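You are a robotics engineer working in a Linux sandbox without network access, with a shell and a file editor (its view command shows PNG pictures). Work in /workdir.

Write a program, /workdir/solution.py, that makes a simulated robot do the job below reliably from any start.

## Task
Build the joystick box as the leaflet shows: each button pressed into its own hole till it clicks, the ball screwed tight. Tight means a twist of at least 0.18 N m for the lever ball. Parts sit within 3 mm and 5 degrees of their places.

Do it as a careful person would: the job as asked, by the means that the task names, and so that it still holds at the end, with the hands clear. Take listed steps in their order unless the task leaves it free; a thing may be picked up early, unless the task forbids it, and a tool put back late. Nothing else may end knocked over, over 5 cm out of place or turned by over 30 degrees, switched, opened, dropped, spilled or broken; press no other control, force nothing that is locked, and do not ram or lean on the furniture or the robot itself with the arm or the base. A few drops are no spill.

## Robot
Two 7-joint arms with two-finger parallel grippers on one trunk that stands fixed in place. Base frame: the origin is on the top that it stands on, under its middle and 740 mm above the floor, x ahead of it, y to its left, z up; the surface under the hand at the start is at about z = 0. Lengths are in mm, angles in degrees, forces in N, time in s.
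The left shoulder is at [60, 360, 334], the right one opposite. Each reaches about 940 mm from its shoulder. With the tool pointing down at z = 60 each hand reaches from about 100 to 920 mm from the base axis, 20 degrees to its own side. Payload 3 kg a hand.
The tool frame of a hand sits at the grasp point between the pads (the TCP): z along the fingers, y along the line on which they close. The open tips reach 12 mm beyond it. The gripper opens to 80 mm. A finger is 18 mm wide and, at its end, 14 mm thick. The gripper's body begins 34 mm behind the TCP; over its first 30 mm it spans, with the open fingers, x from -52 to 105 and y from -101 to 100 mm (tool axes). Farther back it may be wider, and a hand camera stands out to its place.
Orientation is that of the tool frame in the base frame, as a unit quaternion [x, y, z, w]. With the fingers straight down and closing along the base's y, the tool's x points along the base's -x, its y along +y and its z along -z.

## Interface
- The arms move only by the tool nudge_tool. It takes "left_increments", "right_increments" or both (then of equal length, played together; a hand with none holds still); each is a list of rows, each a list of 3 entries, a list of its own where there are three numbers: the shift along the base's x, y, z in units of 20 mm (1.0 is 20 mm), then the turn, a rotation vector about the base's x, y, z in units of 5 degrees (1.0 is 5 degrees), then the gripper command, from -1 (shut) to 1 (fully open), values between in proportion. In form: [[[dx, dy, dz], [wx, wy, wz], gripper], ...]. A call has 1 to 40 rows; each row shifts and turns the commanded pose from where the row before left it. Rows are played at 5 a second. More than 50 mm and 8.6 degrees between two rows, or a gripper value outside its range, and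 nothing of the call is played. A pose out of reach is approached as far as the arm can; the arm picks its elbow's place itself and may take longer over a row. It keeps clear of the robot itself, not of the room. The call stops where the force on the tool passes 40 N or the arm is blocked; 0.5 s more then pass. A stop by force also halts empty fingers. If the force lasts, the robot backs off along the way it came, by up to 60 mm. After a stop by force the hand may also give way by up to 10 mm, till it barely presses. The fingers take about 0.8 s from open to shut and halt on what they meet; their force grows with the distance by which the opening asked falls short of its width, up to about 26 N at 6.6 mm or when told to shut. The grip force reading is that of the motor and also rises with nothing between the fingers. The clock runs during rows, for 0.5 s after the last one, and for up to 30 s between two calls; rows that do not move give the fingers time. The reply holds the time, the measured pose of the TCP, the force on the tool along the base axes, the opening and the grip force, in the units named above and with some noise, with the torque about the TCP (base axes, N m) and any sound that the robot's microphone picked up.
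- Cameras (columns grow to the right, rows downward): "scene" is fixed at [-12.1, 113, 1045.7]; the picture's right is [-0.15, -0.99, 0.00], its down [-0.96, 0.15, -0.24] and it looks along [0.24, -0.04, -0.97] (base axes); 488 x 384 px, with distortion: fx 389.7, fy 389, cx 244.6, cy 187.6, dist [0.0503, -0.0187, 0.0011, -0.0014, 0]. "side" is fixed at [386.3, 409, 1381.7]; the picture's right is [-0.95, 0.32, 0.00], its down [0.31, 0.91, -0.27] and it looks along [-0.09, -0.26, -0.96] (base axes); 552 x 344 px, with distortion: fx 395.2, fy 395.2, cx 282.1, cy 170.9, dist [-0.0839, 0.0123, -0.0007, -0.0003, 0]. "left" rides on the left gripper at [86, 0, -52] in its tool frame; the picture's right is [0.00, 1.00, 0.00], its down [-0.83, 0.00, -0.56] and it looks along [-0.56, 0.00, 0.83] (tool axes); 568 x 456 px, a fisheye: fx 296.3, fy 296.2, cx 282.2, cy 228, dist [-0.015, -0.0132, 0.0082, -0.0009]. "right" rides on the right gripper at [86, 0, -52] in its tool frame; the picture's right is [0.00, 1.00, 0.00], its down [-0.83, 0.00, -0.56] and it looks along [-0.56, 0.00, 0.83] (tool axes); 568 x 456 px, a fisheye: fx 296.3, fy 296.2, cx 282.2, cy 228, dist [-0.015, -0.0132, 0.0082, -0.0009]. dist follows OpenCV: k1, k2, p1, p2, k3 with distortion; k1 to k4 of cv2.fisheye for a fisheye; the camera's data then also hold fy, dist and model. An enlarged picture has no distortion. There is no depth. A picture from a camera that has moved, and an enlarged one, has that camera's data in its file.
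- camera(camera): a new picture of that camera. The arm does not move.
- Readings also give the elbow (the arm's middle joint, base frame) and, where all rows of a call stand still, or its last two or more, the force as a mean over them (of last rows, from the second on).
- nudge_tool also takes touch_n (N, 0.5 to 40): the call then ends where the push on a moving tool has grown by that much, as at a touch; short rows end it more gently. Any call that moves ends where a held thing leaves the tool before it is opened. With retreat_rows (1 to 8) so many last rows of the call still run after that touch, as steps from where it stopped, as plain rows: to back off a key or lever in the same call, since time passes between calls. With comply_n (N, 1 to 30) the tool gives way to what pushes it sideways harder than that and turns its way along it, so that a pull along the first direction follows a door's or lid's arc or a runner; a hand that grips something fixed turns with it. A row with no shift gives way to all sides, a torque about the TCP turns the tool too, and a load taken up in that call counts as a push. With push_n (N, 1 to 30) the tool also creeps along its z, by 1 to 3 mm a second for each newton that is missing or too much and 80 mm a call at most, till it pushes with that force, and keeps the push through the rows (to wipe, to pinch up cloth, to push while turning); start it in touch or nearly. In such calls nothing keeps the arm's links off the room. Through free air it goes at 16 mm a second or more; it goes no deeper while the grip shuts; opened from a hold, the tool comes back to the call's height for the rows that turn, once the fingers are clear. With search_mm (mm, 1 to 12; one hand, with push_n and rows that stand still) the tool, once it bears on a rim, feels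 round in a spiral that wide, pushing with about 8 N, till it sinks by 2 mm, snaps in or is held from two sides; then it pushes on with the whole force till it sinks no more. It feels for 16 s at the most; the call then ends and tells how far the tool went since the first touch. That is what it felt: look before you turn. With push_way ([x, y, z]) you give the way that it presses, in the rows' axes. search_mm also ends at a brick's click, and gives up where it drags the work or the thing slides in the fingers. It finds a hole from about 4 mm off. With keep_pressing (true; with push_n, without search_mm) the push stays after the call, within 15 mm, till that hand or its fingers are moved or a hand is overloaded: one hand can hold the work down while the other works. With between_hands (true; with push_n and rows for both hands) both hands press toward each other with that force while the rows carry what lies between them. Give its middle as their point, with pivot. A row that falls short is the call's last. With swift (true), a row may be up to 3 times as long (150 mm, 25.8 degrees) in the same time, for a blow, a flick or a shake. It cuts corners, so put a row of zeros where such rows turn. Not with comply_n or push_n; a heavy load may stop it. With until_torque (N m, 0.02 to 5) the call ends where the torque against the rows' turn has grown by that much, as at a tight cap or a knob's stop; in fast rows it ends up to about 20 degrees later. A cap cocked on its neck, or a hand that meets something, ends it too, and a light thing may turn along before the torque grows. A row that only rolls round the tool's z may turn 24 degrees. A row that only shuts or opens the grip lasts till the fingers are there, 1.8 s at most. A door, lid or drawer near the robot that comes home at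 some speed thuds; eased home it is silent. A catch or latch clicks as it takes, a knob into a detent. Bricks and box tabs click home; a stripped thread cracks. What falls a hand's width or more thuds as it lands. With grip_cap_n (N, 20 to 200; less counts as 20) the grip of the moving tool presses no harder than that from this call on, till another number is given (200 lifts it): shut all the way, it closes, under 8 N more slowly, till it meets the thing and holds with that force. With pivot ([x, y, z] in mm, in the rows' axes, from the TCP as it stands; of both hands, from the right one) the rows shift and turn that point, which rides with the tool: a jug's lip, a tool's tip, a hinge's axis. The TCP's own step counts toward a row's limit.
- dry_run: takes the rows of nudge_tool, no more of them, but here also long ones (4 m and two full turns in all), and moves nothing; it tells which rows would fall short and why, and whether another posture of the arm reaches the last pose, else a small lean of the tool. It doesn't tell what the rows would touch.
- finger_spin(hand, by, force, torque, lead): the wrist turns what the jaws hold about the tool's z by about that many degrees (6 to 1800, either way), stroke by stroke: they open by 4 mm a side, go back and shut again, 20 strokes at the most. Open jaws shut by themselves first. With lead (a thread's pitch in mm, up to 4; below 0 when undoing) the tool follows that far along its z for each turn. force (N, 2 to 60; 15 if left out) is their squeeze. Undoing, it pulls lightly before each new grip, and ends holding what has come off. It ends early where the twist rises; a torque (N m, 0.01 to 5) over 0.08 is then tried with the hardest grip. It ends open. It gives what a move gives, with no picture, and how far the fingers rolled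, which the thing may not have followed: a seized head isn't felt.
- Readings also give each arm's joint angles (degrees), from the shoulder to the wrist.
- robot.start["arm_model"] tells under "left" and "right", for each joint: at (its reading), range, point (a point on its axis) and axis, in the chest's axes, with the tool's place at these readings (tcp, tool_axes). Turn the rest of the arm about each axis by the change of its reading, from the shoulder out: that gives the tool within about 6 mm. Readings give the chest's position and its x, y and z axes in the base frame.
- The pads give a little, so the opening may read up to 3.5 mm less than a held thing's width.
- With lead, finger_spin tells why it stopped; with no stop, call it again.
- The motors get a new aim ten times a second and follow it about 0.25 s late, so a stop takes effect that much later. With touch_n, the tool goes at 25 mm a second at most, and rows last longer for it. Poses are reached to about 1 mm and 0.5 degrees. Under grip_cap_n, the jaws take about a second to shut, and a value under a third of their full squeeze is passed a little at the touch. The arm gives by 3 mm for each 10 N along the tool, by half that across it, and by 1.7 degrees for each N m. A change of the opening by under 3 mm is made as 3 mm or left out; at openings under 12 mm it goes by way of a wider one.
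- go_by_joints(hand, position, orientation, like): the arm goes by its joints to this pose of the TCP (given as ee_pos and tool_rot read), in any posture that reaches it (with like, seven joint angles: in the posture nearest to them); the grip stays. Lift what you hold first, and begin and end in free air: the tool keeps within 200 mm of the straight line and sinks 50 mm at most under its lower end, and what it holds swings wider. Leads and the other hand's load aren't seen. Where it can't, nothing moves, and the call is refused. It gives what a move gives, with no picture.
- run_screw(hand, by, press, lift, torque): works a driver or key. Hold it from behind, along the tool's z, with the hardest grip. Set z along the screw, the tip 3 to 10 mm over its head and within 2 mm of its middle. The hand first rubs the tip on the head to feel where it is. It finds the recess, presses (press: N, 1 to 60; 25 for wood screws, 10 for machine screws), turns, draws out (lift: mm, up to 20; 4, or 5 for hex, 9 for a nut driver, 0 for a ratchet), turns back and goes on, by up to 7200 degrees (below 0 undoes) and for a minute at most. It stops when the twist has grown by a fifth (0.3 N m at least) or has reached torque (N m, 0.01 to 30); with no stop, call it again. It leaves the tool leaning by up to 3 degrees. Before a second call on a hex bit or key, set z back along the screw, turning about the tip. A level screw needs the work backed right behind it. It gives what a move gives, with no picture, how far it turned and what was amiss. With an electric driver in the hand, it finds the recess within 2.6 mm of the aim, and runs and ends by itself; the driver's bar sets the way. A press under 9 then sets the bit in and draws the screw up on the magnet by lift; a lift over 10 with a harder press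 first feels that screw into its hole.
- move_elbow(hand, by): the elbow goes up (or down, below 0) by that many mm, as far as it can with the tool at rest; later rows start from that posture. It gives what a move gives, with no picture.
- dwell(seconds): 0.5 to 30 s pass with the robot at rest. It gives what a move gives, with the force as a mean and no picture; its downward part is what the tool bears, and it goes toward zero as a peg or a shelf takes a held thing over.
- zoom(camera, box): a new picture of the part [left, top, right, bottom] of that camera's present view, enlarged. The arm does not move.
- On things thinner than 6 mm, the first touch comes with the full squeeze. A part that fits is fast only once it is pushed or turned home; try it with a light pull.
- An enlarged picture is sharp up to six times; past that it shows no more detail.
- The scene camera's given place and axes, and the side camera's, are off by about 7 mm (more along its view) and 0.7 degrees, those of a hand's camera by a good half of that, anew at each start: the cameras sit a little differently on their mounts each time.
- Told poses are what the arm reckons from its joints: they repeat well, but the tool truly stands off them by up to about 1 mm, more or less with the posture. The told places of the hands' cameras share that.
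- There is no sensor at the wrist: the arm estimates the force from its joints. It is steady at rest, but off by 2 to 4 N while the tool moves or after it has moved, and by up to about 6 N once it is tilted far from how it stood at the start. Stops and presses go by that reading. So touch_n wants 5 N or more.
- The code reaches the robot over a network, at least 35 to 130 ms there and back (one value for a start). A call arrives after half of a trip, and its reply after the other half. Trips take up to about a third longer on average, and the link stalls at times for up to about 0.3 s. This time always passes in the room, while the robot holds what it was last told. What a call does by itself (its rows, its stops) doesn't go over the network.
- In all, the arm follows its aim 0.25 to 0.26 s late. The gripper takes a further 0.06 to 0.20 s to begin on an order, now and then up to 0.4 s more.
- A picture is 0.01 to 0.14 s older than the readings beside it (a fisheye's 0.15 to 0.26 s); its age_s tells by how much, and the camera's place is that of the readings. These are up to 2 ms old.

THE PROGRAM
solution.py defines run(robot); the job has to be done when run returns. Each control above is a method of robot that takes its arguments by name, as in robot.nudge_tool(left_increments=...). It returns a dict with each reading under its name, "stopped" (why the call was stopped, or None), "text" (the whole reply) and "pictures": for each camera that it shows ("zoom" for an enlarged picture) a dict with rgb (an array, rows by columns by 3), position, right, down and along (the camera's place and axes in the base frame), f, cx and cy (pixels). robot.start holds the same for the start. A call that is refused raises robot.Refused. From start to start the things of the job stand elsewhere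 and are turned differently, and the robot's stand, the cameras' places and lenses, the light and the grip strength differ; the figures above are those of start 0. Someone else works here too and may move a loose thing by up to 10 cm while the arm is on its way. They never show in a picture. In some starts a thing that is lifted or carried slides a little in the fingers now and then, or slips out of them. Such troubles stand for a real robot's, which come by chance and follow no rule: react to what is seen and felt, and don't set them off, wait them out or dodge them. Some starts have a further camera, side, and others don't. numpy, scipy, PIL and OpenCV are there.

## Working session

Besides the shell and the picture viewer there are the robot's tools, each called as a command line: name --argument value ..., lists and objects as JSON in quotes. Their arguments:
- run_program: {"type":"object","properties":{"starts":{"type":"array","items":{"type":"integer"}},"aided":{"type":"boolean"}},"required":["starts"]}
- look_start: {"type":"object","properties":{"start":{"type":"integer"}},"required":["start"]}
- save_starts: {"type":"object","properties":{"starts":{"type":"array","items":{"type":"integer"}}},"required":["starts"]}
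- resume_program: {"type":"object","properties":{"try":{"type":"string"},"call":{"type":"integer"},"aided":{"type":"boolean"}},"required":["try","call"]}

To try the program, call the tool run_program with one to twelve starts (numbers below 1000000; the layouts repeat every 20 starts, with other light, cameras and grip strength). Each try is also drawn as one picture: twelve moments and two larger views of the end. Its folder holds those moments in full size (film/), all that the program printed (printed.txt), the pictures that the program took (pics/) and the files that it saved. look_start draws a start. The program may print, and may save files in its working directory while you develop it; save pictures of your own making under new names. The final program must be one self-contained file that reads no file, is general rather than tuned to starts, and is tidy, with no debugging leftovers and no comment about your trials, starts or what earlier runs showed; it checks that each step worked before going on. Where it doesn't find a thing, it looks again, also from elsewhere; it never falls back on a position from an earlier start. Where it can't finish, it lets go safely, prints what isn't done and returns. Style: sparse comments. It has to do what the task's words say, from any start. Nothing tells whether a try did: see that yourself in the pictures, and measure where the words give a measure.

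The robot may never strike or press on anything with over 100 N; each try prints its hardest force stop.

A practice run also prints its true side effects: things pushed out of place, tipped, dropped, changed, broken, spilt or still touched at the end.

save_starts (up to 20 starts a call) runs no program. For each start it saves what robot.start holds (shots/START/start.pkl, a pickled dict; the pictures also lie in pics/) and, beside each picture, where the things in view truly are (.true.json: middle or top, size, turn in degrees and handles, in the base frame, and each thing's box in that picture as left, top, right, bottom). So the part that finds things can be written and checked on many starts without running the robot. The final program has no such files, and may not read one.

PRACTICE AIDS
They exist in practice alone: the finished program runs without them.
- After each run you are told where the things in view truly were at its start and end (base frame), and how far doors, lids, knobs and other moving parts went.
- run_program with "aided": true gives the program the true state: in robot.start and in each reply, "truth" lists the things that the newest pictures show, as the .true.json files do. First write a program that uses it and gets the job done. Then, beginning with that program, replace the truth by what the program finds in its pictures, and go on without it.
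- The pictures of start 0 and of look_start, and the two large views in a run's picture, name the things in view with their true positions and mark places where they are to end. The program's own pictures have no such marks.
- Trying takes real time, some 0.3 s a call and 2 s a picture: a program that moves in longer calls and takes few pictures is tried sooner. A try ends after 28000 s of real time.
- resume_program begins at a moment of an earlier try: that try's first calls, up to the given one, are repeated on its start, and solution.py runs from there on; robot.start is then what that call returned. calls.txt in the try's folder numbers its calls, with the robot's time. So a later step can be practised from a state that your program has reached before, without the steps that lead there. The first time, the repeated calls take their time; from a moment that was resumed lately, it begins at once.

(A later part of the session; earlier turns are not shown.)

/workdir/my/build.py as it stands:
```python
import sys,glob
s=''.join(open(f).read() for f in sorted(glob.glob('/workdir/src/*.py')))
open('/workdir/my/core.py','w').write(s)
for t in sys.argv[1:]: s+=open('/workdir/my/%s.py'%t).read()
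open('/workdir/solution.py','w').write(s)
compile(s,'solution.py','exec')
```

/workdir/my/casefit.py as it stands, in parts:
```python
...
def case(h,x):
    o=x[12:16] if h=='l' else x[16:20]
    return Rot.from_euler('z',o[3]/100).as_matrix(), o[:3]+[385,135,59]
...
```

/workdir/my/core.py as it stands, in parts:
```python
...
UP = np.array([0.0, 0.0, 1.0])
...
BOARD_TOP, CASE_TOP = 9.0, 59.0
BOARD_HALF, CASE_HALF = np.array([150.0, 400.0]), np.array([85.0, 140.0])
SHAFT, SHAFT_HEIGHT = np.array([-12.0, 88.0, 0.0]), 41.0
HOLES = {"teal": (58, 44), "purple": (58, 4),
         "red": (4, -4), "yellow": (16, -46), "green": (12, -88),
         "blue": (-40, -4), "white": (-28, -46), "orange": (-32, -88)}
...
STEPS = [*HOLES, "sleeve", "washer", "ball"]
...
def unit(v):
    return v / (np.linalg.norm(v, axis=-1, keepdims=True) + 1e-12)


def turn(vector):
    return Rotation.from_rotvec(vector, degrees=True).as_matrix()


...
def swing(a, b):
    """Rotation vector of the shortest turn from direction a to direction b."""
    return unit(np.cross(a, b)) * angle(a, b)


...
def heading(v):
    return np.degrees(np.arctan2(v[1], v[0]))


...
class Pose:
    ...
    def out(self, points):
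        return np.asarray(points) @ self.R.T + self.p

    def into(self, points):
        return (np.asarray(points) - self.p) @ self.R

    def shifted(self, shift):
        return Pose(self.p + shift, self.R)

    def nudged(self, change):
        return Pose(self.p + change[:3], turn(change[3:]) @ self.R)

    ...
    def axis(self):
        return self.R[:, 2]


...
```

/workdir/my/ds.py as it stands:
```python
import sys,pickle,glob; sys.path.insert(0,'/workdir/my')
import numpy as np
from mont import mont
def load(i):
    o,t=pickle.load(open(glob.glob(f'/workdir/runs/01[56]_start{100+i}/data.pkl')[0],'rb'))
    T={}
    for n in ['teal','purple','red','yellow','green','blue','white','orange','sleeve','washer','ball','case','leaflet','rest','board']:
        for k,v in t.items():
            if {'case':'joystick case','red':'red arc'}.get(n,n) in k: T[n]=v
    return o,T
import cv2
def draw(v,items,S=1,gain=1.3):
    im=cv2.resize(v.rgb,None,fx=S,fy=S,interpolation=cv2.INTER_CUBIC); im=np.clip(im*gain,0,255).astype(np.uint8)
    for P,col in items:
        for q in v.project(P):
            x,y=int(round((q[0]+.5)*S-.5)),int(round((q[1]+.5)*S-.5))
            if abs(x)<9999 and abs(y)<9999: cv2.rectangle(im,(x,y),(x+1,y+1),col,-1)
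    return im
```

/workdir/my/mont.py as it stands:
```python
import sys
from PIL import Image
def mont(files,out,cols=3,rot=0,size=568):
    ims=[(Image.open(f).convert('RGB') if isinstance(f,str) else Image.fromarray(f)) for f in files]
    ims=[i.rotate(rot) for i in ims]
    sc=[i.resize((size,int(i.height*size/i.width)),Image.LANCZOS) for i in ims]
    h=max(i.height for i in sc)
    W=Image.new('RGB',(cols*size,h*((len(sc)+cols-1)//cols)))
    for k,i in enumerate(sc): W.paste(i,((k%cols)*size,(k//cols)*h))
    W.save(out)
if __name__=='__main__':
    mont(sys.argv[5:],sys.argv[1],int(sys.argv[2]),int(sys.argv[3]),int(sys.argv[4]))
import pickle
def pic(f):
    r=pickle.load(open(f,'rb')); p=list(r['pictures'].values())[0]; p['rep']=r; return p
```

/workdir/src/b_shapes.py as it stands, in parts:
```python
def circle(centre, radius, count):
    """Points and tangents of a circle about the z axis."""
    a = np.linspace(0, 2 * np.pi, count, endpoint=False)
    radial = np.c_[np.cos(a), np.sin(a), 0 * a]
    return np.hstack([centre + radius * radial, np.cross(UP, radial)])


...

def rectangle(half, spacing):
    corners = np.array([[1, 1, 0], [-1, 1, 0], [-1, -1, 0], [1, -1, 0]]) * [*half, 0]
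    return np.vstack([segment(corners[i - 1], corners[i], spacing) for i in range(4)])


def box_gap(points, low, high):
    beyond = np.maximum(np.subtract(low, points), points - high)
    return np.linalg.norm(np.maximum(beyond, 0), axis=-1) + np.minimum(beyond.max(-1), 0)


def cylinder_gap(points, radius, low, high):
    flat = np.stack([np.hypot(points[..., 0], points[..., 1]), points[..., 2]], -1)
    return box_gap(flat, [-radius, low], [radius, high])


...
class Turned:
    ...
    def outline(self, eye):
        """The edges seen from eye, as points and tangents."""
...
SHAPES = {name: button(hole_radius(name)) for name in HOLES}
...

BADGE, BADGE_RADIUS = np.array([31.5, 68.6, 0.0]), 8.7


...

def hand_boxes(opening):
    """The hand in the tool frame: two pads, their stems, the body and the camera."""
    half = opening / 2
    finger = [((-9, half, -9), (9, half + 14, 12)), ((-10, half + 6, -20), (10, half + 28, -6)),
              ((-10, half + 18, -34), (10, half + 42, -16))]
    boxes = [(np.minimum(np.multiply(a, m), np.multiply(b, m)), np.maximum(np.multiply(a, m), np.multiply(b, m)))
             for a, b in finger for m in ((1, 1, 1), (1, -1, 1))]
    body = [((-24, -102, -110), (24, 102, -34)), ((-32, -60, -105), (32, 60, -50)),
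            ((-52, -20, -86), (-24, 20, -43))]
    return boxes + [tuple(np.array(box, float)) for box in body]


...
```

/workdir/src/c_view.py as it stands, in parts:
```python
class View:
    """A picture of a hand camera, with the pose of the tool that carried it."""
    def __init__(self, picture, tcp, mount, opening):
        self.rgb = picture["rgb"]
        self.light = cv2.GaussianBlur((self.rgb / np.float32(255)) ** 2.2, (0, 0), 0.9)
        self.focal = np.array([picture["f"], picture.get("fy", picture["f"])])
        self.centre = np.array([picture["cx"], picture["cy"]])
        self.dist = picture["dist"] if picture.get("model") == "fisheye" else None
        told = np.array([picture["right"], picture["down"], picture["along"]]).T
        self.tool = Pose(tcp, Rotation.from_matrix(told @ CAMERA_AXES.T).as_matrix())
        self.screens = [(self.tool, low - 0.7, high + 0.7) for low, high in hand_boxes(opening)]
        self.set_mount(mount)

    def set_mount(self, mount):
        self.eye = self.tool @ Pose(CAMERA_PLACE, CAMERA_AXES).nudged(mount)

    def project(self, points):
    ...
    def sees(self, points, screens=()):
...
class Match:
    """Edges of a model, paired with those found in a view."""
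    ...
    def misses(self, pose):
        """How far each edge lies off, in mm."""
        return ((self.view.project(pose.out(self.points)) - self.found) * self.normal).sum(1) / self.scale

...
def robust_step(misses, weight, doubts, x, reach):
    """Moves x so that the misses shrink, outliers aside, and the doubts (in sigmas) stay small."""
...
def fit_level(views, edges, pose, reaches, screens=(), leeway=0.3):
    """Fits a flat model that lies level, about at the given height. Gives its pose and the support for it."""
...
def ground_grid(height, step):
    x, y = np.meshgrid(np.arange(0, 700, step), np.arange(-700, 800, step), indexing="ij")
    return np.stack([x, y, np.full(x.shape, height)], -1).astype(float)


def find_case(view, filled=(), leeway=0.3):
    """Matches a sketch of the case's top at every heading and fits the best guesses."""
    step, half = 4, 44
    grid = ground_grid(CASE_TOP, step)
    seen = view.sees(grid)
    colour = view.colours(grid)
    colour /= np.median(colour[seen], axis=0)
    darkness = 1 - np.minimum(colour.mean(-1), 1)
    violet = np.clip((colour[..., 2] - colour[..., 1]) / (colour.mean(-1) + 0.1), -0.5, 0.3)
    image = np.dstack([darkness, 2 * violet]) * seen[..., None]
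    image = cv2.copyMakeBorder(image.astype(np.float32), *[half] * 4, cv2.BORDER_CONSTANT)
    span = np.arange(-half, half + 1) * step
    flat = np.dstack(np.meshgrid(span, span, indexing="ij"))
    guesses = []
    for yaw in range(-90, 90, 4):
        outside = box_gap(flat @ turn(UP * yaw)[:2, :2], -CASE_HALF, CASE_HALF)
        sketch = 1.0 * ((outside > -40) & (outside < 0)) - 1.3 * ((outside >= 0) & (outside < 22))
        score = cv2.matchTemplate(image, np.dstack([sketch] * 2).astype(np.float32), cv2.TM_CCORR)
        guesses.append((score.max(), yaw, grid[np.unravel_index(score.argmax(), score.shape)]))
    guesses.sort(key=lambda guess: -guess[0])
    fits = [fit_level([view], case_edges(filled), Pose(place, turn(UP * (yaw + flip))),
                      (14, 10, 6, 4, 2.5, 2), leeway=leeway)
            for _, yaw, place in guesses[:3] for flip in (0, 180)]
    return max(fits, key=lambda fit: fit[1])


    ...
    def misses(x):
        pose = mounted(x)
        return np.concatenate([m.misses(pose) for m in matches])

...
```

```bash
cd /workdir; python3 - <<'E'
s=open('src/b_shapes.py').read()
s=s.replace("""((-10, half + 6, -20), (10, half + 28, -6)),
              ((-10, half + 18, -34), (10, half + 42, -16))]""","""((-10, half + 2, -20), (10, half + 26, -4)),
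              ((-10, half + 12, -34), (10, half + 40, -14))]""")
s=s.replace('''def rectangle(half, spacing):
    corners = np.array([[1, 1, 0], [-1, 1, 0], [-1, -1, 0], [1, -1, 0]]) * [*half, 0]
''','''def rectangle(half, spacing, middle=(0, 0)):
    corners = np.array([[1, 1, 0], [-1, 1, 0], [-1, -1, 0], [1, -1, 0]]) * [*half, 0] + [*middle, 0]
''')
s=s.replace('''def hand_boxes''','''def on_leaflet(edges):
    """From the sheet's plane (x up the slope, y across) to the frame at the leaflet's foot."""
    return (edges.reshape(-1, 3) @ LEAFLET_SLOPE.T).reshape(edges.shape)


def hand_boxes''')
s=s.replace('''BADGE, BADGE_RADIUS = np.array([31.5, 68.6, 0.0]), 8.7
''','''BADGE, BADGE_RADIUS = np.array([31.5, 68.7, 0.0]), 8.6
LEAFLET_SLOPE, LEAFLET_LENGTH, LEAFLET_HALF_WIDTH = turn([0, -60, 0]), 308.0, 210.5
PANEL_MIDDLE, PANEL_HALF = (51.0, -135.2), np.array([34.2, 56.8])
''')
open('src/b_shapes.py','w').write(s)
s=open('src/c_view.py').read()
s=s.replace('''        self.set_mount(mount)

''','''        self.set_mount(mount)

''')
s=s.replace("""    step, half = 4, 44""","""    step, half = 4, 44""")
open('src/c_view.py','w').write(s)
E
cat > src/d_scene.py <<'E'


ORIGIN = Pose(np.zeros(3), np.eye(3))
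SHOULDERS = {"left": np.array([60.0, 360.0, 334.0]), "right": np.array([60.0, -360.0, 334.0])}
TABLE_HALF_WIDTH = 636.0
HUES = {"red": (-15, 10), "ball": (-15, 10), "orange": (10, 25), "wood": (25, 38), "yellow": (38, 65),
        "green": (95, 155), "teal": (155, 203), "blue": (205, 240), "purple": (242, 300)}
LOOKALIKES = {"red": "ball", "ball": "red", "white": "washer", "washer": "white"}


class Scene:
    """What is known of the workplace."""

    def __init__(self):
        self.case = self.board = self.leaflet = self.rest = None
        self.loose = {}
        self.fitted = []

    def seat(self, name):
        """Where a part's middle belongs."""
        if name in HOLES:
            return self.case.out([*HOLES[name], -5.0])
        above = 32.0 if name == "ball" else 0.0
        return self.case.out(SHAFT + UP * (above + SHAPES[name].half_height))

    def ground_gap(self, points):
        board = box_gap(self.board.into(points), [*-BOARD_HALF, -30], [*BOARD_HALF, 0])
        return np.minimum(points[..., 2], board)

    def gap(self, points, without=None):
        """How far each point is from all that stands in the room."""
        on_case = self.case.into(points)
        lever = 18 if "ball" in self.fitted else 7
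        gaps = [self.ground_gap(points),
                TABLE_HALF_WIDTH - np.abs(self.board.into(points)[..., 1]),
                box_gap(on_case, [*-CASE_HALF, -60], [*CASE_HALF, 0]),
                cylinder_gap(on_case - SHAFT, lever, 0, 66 if "ball" in self.fitted else SHAFT_HEIGHT),
                box_gap(self.leaflet.into(points) @ LEAFLET_SLOPE, [0, -LEAFLET_HALF_WIDTH, -300],
                        [LEAFLET_LENGTH, LEAFLET_HALF_WIDTH, 0]),
                box_gap(points, [-60, -50, 0], [60, 50, 2000]),
                box_gap(points, [0, -30, 60], [85, 30, 170])]
        if self.rest is not None:
            frame, half = self.rest
            gaps.append(box_gap(frame.into(points), [*-half, 0], [*half, 15 if without == "washer" else 25]))
        placed = {name: Pose(self.seat(name), np.eye(3)) for name in self.fitted if name in HOLES}
        for name, pose in {**self.loose, **placed}.items():
            if name != without:
                shape = SHAPES[name]
                gaps.append(cylinder_gap(pose.into(points), shape.radius, -shape.half_height, shape.half_height))
        return np.min(gaps, axis=0)

    def screens(self):
        return [(self.case, np.r_[-CASE_HALF, -50], np.r_[CASE_HALF, -0.1])]

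    def resting(self, name, near, sight, axis):
        """The pose of a part with this axis that rests on the ground, on the line of sight through near."""
        pose = Pose(near, turn(swing(UP, axis + [1e-6, 0, 0])))
        for _ in range(4):
            pose = pose.shifted(-sight / sight[2] * self.ground_gap(pose.out(SHAPES[name].skin)).min())
        return pose


def find_board(views, case):
    start = Pose(np.r_[case.p[:2], BOARD_TOP], case.R)
    shifts = [np.array([x, y, 0]) for x in range(-120, 121, 30) for y in range(-120, 121, 30)]
    edges, screens = rectangle(BOARD_HALF, 12), [(case, np.r_[-CASE_HALF, -50], np.r_[CASE_HALF, 0])]
    fits = [fit_level(views, edges, start.shifted(shift), (20, 10, 5, 3, 2), screens)
            for shift in sorted(shifts, key=np.linalg.norm)[:1]]
    return max(fits, key=lambda fit: fit[1])


def find_leaflet(views, case):
    """Finds the leaflet by the dark panel in its lower right corner."""
    inner, outer = (on_leaflet(rectangle(PANEL_HALF + rim, 12, PANEL_MIDDLE))[:, :3] for rim in (-4, 4))
    x, y = np.meshgrid(np.arange(100, 330, 4), np.arange(-300, 300, 4), indexing="ij")
    feet = np.c_[x.ravel(), y.ravel(), np.zeros(x.size)] + [*case.p[:2], 0]
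    score = 0
    for view in views:
        dark, light = (view.colours(feet[:, None] + ring).mean(-1) for ring in (inner, outer))
        contrast = 1 - np.percentile(dark, 75, axis=1) / (np.percentile(light, 25, axis=1) + 0.01)
        score = score + np.maximum(contrast, 0) * view.sees(feet + inner.mean(0))
    sheet = rectangle((150.5, LEAFLET_HALF_WIDTH), 10, (156.5, 0))
    edges = on_leaflet(np.vstack([rectangle(PANEL_HALF, 3, PANEL_MIDDLE), sheet]))
    return fit_level(views, edges, Pose(feet[score.argmax()], np.eye(3)), (8, 6, 4, 3, 2))


def hue_and_saturation(colours):
    hsv = cv2.cvtColor(np.ascontiguousarray(colours, np.float32), cv2.COLOR_RGB2HSV)
    return (hsv[..., 0] + 40) % 360 - 40, hsv[..., 1], hsv[..., 2]


def has_colour(name, colours):
    """Which of these white-balanced colours suit a part."""
    hue, saturation, value = hue_and_saturation(colours)
    if name in HUES:
        return (hue > HUES[name][0]) & (hue < HUES[name][1]) & (saturation > 0.3)
    return value < 0.55 if name == "sleeve" else (saturation < 0.3) & (value > 0.45)


def disc(radius):
    return cv2.getStructuringElement(cv2.MORPH_ELLIPSE, (2 * radius + 1,) * 2)


class GroundMap:
    """A wide view laid out on the table, to spot the loose parts in."""
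    STEP = 2

    def __init__(self, view, scene):
        self.grid = grid = ground_grid(20, self.STEP)
        sheet = Pose(scene.leaflet.p, scene.leaflet.R @ LEAFLET_SLOPE)
        screens = [(scene.case, np.r_[-CASE_HALF - 3, -50], np.r_[CASE_HALF + 3, 3]),
                   (scene.case, SHAFT - [19, 19, 0], SHAFT + [19, 19, 66]),
                   (sheet, np.array([30, -215, -300]), np.array([320, 215, 2])),
                   (ORIGIN, np.array([-60, -58, 0]), np.array([58, 58, 80])),
                   (ORIGIN, np.array([-60, -36, 60]), np.array([92, 36, 175]))]
        for shoulder in SHOULDERS.values():
            base = Pose(shoulder * [1, 1, 0], np.eye(3))
            screens += [(base, np.array([-160, -104, 0]), np.array([45, 104, 30])),
                        (base, np.array([-160, -72, 0]), np.array([78, 72, 400]))]
        on_board = scene.board.into(grid)[..., :2]
        self.open = view.sees(grid, screens) & (np.abs(on_board[..., 1]) < TABLE_HALF_WIDTH - 25)
        self.open &= on_board[..., 0] < 340
        colours = view.colours(grid)
        self.white = np.median(colours[self.open], axis=0) if self.open.any() else np.ones(3)
        self.colours = colours / self.white
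        ground = view.eye.p + (grid - view.eye.p) * (view.eye.p[2] - 6) / (view.eye.p[2] - 20)
        self.rim = np.abs(box_gap(scene.board.into(ground)[..., :2], -BOARD_HALF, BOARD_HALF)) < 8

    def likelihood(self, name):
        if name in HUES:
            return (has_colour(name, self.colours) & self.open).astype(np.float32)
        _, saturation, value = hue_and_saturation(self.colours)
        if name == "sleeve":
            around = cv2.morphologyEx(value, cv2.MORPH_CLOSE, disc(9))
            return np.clip(2 - 2.5 * value / (around + 0.01), 0, 1) * (saturation < 0.45) * self.open
        level = cv2.GaussianBlur(np.log(value + 0.05), (0, 0), 0.7)
        detail = np.abs(level - cv2.GaussianBlur(level, (0, 0), 2))
        tinted = (saturation > 0.4) & ~has_colour("wood", self.colours)
        other = cv2.dilate((tinted | (value < 0.35) | ~self.open).astype(np.uint8), disc(4))
        return np.minimum(detail / 0.04, 1) * (other == 0) * ~self.rim * (saturation < 0.3)

    def spots(self, name, count=4):
        """The likeliest places of a part, with their scores."""
        radius = round(SHAPES[name].radius / self.STEP)
        kernel = disc(radius).astype(np.float32)
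        score = cv2.filter2D(self.likelihood(name).astype(np.float32), -1, kernel / kernel.sum())
        score = cv2.GaussianBlur(score, (0, 0), radius / 3)
        spots = []
        while len(spots) < count and score.max() > 0.12:
            row, column = np.unravel_index(score.argmax(), score.shape)
            spots.append((float(score.max()), self.grid[row, column]))
            cv2.circle(score, (int(column), int(row)), 15, 0, -1)
        return spots

    def find_rest(self):
        """The wooden rest of the washer, as a frame and half sizes."""
        wood = cv2.morphologyEx(self.likelihood("wood").astype(np.uint8), cv2.MORPH_CLOSE, disc(2))
        for contour in cv2.findContours(wood, cv2.RETR_EXTERNAL, cv2.CHAIN_APPROX_SIMPLE)[0]:
            flat = self.grid[contour[:, 0, 1], contour[:, 0, 0], :2].astype(np.float32)
            middle, size, yaw = cv2.minAreaRect(flat)
            if 30 < min(size) < 55 and 75 < max(size) < 130:
                return Pose(np.r_[middle, 0], turn(UP * yaw)), np.array(size) / 2 + 2
        return None


def fit_part(view, name, start, reaches, doubts, screens=()):
    """Fits a part's outline to a view. Gives its pose and the support for it."""
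    x = np.zeros(6)
    for reach in reaches:
        pose = start.nudged(x)
        match = Match(view, pose, SHAPES[name].outline(pose.into(view.eye.p)), reach, screens)
        x = robust_step(lambda x: match.misses(start.nudged(x)), match.weight,
                        lambda x: np.r_[doubts(start.nudged(x)), x[3:] @ start.axis, x[:3] / 30], x, reach)
    pose = start.nudged(x)
    return pose, match.support(pose, 0.4) * min(1, match.share / 0.5)


def rough_scores(view, name, poses, reach, screens=()):
    """Slides the outline of each pose over the picture. Gives the best score and place of each."""
    scale = view.scale(poses[0].p)
    image = cv2.GaussianBlur(np.log(view.light + 0.01), (0, 0), max(0.5, 0.45 * scale))
    slopes = np.stack(np.gradient(image, axis=(1, 0)), -1) * scale
    span = np.arange(-reach, reach + 0.1, 1.0)
    shifts = np.stack(np.meshgrid(span, span), -1).reshape(-1, 2)
    results = []
    for pose in poses:
        edges = SHAPES[name].outline(pose.into(view.eye.p))
        edges = edges[view.sees(pose.out(edges[:, :3]), screens)]
        points = pose.out(edges[:, :3])
        pixels = view.project(points)
        along = unit(view.project(points + 0.05 * edges[:, 3:] @ pose.R.T) - pixels)
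        moves = shifts @ view.eye.R[:, :2].T
        at = pixels + (view.project(pose.p + moves) - view.project(pose.p))[:, None]
        at = np.clip(np.round(at).astype(int), 0, np.array(image.shape[1::-1]) - 1)
        slope = slopes[at[..., 1], at[..., 0]]
        across = ((slope[..., 0] * along[:, 1:] - slope[..., 1] * along[:, :1]) ** 2).sum(-1)
        score = (across ** 2 / ((slope ** 2).sum((-1, -2)) + 1e-9) / (across + 0.15 ** 2)).sum(1) / (len(edges) + 30)
        results.append((score.max(), pose.shifted(moves[score.argmax()])))
    return sorted(results, key=lambda result: -result[0])


def tilted(tilt, bearing):
    return turn(UP * bearing) @ turn([0, tilt, 0]) @ UP


def resting_axes(name):
    """The ways in which a part can come to rest, as directions of its axis."""
    if name == "ball":
        return [UP]
    axes = [UP] + [tilted(22, bearing) for bearing in range(0, 360, 30)]
    if name in HOLES:
        axes += [-UP] + [tilted(83, bearing) for bearing in range(0, 360, 12)]
    if name == "sleeve":
        axes += [tilted(tilt, bearing) for tilt in (65, 90) for bearing in range(0, 360, 12)]
    return axes


def examine(view, scene, name, near, axes=None, reach=9):
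    """The pose of a loose part that lies about at near, and the support for it."""
    sight, skin = unit(near - view.eye.p), SHAPES[name].skin
    poses = [scene.resting(name, near, sight, axis) for axis in axes or resting_axes(name)]
    if name == "washer":
        poses += [poses[0].shifted(sight / sight[2] * rise) for rise in (6, 12)]
    ranked = rough_scores(view, name, poses, reach, scene.screens())
    level = [pose for _, pose in ranked if abs(pose.axis[2]) > 0.999]
    fits = []
    for start in [pose for _, pose in ranked if abs(pose.axis[2]) <= 0.999][:4] + level[:2]:
        is_level = abs(start.axis[2]) > 0.999

        def doubts(pose):
            height = scene.ground_gap(pose.out(skin)).min()
            lean = (pose.axis - start.axis) / (0.005 if is_level else 0.2)
            return np.r_[height / (20 if name == "washer" else 0.3), lean]

        pose, support = fit_part(view, name, start, (2.5, 2, 1.5, 1, 0.7), doubts, scene.screens())
        fits.append((support + 0.04 * is_level, pose))
    support, pose = max(fits, key=lambda fit: fit[0])
    return pose, support


def colour_share(view, name, pose, white):
    """How much of a part's outline is filled with its colour."""
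    shape = SHAPES[name]
    points = pose.out(shape.skin * [0.8, 0.8, 0.8])
    points = points[view.sees(points)]
    return has_colour(name, view.colours(points[None]) / white).mean() if len(points) else 0.0
E
python3 my/build.py; cat > my/o5.py <<'E'
from ds import *; from core import *; import time
cal=pickle.load(open('cal.pkl','rb')); S={}
for i in range(20):
    o,T=load(i); t0=time.time(); sc=Scene(); sc.case=cal[i,'left'][1]
    V={k+h:View(*o[k+h],cal[i,h][0],80) for h in('left','right') for k in('far','near')}
    vs=list(V.values())
    sc.board,sb=find_board(vs,sc.case); sc.leaflet,sl=find_leaflet([V['farleft'],V['farright']],sc.case)
    t=T['leaflet']; s=f"L{i} b{np.round(sc.board.p-sc.case.p)[:2]} {sb:.2f} l{np.round(sc.leaflet.p-t['centre'])[:2]} {heading(sc.leaflet.R[:,0])-t['yaw']-90:.1f} {sl:.2f}"
    G={k:GroundMap(v,sc) for k,v in V.items()}
    r=G['nearleft'].find_rest(); sc.rest=r; s+=f" rest {r and np.round(np.r_[r[0].p[:2]-sc.case.p[:2],r[1]])}"
    for n in STEPS:
        c=np.array(T[n]['centre']); sp=sorted([(a,tuple(p),k) for k,g in G.items() for a,p in g.spots(n)],reverse=True)
        seen=[]; rank=None
        for a,p,k in sp:
            if any(np.hypot(p[0]-q[0],p[1]-q[1])<20 for q in seen): continue
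            seen.append(p)
            e=np.hypot(p[0]-c[0],p[1]-c[1])
            if e<20 and rank is None: rank=len(seen)-1; ee=e; aa=a
        if rank is None: s+=f' {n}:MISS'
        elif rank>(n in('red','ball','white','washer')) or ee>7 or aa<.25: s+=f' {n}:r{rank},e{ee:.0f},{aa:.2f}'
    S[i]=sc; print(s,f'{time.time()-t0:.1f}s')
pickle.dump(S,open('scenes.pkl','wb'))
E
cd my; python3 o5.py
```

```text
L0 b[-10.  -1.] 0.71 l[-99.   1.] 0.1 0.85 rest None purple:r0,e8,0.78 red:r0,e9,0.84 yellow:r0,e11,0.91 green:r0,e8,0.86 blue:r0,e9,0.92 white:r2,e14,0.68 orange:r0,e16,0.92 sleeve:r1,e5,0.74 3.6s
L1 b[-9. -0.] 0.69 l[-97.   3.] 0.1 0.83 rest None teal:r0,e14,0.85 purple:r0,e10,0.80 red:r1,e9,0.82 yellow:r0,e12,0.93 blue:r0,e11,0.80 white:r4,e17,0.51 orange:r0,e8,0.89 sleeve:r4,e12,0.73 3.7s
L2 b[-11.  -1.] 0.77 l[-101.    2.] -0.3 0.86 rest None teal:r0,e17,0.81 purple:r0,e14,0.78 yellow:r1,e4,0.84 blue:r0,e15,0.92 white:r3,e18,0.57 3.4s
L3 b[-10.  -1.] 0.73 l[-98.  -0.] -0.5 0.88 rest None teal:r0,e11,0.85 purple:r0,e9,0.79 yellow:r0,e13,0.95 blue:r0,e11,0.92 white:r3,e12,0.68 sleeve:r1,e4,0.76 3.6s
L4 b[-10.  -0.] 0.70 l[-99.   2.] -0.8 0.87 rest None teal:r0,e13,0.88 purple:r0,e11,0.78 red:r0,e13,0.87 yellow:r0,e9,0.92 green:r0,e7,0.84 blue:r0,e13,0.94 white:r1,e11,0.71 orange:r0,e8,0.92 3.5s
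L5 b[-11.  -0.] 0.71 l[-99.   2.] -0.6 0.85 rest None teal:r0,e11,0.75 purple:r0,e11,0.78 blue:r0,e15,0.93 white:r4,e13,0.57 orange:r0,e17,0.97 ball:r0,e10,0.85 3.5s
L6 b[-11.  -1.] 0.50 l[-103.   -0.] -0.4 0.83 rest None teal:r0,e9,0.72 purple:r0,e9,0.76 yellow:r0,e8,0.88 blue:r0,e14,0.89 white:r1,e12,0.66 ball:r0,e9,0.87 3.6s
L7 b[-11.  -2.] 0.74 l[-99.  -0.] 0.4 0.84 rest None purple:r0,e10,0.82 blue:r0,e12,0.92 white:r2,e11,0.68 orange:r0,e16,0.95 sleeve:r2,e2,0.68 3.5s
L8 b[-10.  -1.] 0.79 l[-100.   -0.] 0.2 0.89 rest None teal:r0,e8,0.79 purple:r0,e8,0.77 red:r0,e12,0.86 yellow:r0,e12,0.94 green:r0,e9,0.85 blue:r0,e10,0.92 white:r2,e20,0.66 orange:r0,e15,0.96 sleeve:r1,e2,0.71 3.4s
L9 b[-11.  -1.] 0.79 l[-98.  -4.] -1.0 0.82 rest None teal:r0,e12,0.80 purple:r0,e12,0.77 blue:r0,e12,0.90 sleeve:r2,e1,0.67 ball:r0,e8,0.83 3.4s
L10 b[-10.  -1.] 0.78 l[-99.  -1.] 0.2 0.88 rest None teal:r0,e11,0.78 purple:r0,e10,0.79 red:r1,e14,0.87 yellow:r0,e13,0.93 blue:r0,e11,0.92 white:r1,e17,0.75 orange:r0,e16,0.97 ball:r0,e8,0.87 3.6s
L11 b[-10.  -1.] 0.65 l[-99.   0.] -0.1 0.82 rest None teal:r0,e9,0.87 yellow:r0,e10,0.91 green:r0,e8,0.84 white:r0,e8,0.77 orange:r0,e15,0.95 ball:r0,e8,0.83 3.6s
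L12 b[-11.  -0.] 0.77 l[-98.  -1.] -0.3 0.84 rest None purple:r0,e7,0.79 blue:r0,e9,0.91 white:r2,e11,0.65 orange:r0,e9,0.92 sleeve:r2,e2,0.74 ball:r0,e13,0.88 3.4s
L13 b[-11.  -1.] 0.76 l[-101.    2.] -0.3 0.84 rest None teal:r0,e14,0.82 purple:r0,e11,0.77 green:r0,e13,0.86 blue:r0,e9,0.85 orange:r0,e13,0.96 3.4s
L14 b[-11.  -1.] 0.71 l[-101.    1.] 0.2 0.88 rest None purple:r0,e9,0.81 yellow:r0,e15,0.97 blue:r0,e11,0.91 white:r1,e16,0.67 orange:r0,e13,0.91 3.4s
L15 b[-11.  -1.] 0.74 l[-102.   -0.] -0.5 0.79 rest None teal:r0,e14,0.84 purple:r0,e10,0.77 red:r0,e14,0.87 yellow:r0,e17,0.96 blue:r0,e16,0.91 white:r2,e12,0.64 orange:r0,e11,0.89 sleeve:r0,e9,0.89 3.6s
L16 b[-9. -1.] 0.74 l[-101.   -3.] -0.6 0.82 rest None teal:r0,e14,0.88 purple:r0,e14,0.81 red:r1,e8,0.86 yellow:r1,e13,0.47 green:r0,e8,0.82 blue:r0,e17,0.89 orange:r0,e8,0.82 washer:r1,e7,0.66 ball:r0,e13,0.87 3.5s
L17 b[-10.  -1.] 0.68 l[-100.   -1.] -1.0 0.71 rest None teal:r0,e15,0.79 purple:r0,e14,0.78 yellow:r0,e16,0.95 blue:r0,e16,0.90 orange:r0,e16,0.90 ball:r0,e9,0.86 3.4s
L18 b[-10.  -0.] 0.78 l[-101.   -1.] -0.1 0.79 rest None teal:r0,e9,0.87 purple:r0,e9,0.83 red:r1,e10,0.88 blue:r0,e10,0.90 white:r2,e14,0.69 orange:r0,e12,0.93 ball:r0,e10,0.81 3.3s
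L19 b[-10.  -1.] 0.73 l[-100.    1.] 0.9 0.81 rest None teal:r0,e9,0.87 purple:r0,e8,0.81 yellow:r0,e11,0.91 green:r0,e8,0.86 orange:r0,e12,0.94 sleeve:r2,e17,0.72 3.4s
```

```bash
cd /workdir/my; cat > o6.py <<'E'
from ds import *; from core import *
cal=pickle.load(open('cal.pkl','rb')); S=pickle.load(open('scenes.pkl','rb')); ims=[]
for i in (1,5):
  o,T=load(i)
  for k,h in(('near','right'),('near','left'),('far','left')):
    g=GroundMap(View(*o[k+h],cal[i,h][0],80),S[i])
    a=np.clip(g.colours*130,0,255)*np.where(g.open,1,.4)[...,None]
    b=np.dstack([g.likelihood(n) for n in('wood','white','sleeve')])*255
    ims+=[x[::-1,::-1].astype(np.uint8) for x in(a,b)]
mont(ims,'m1.png',2,0,750)
E
python3 o6.py
```

```text
(no output)
```

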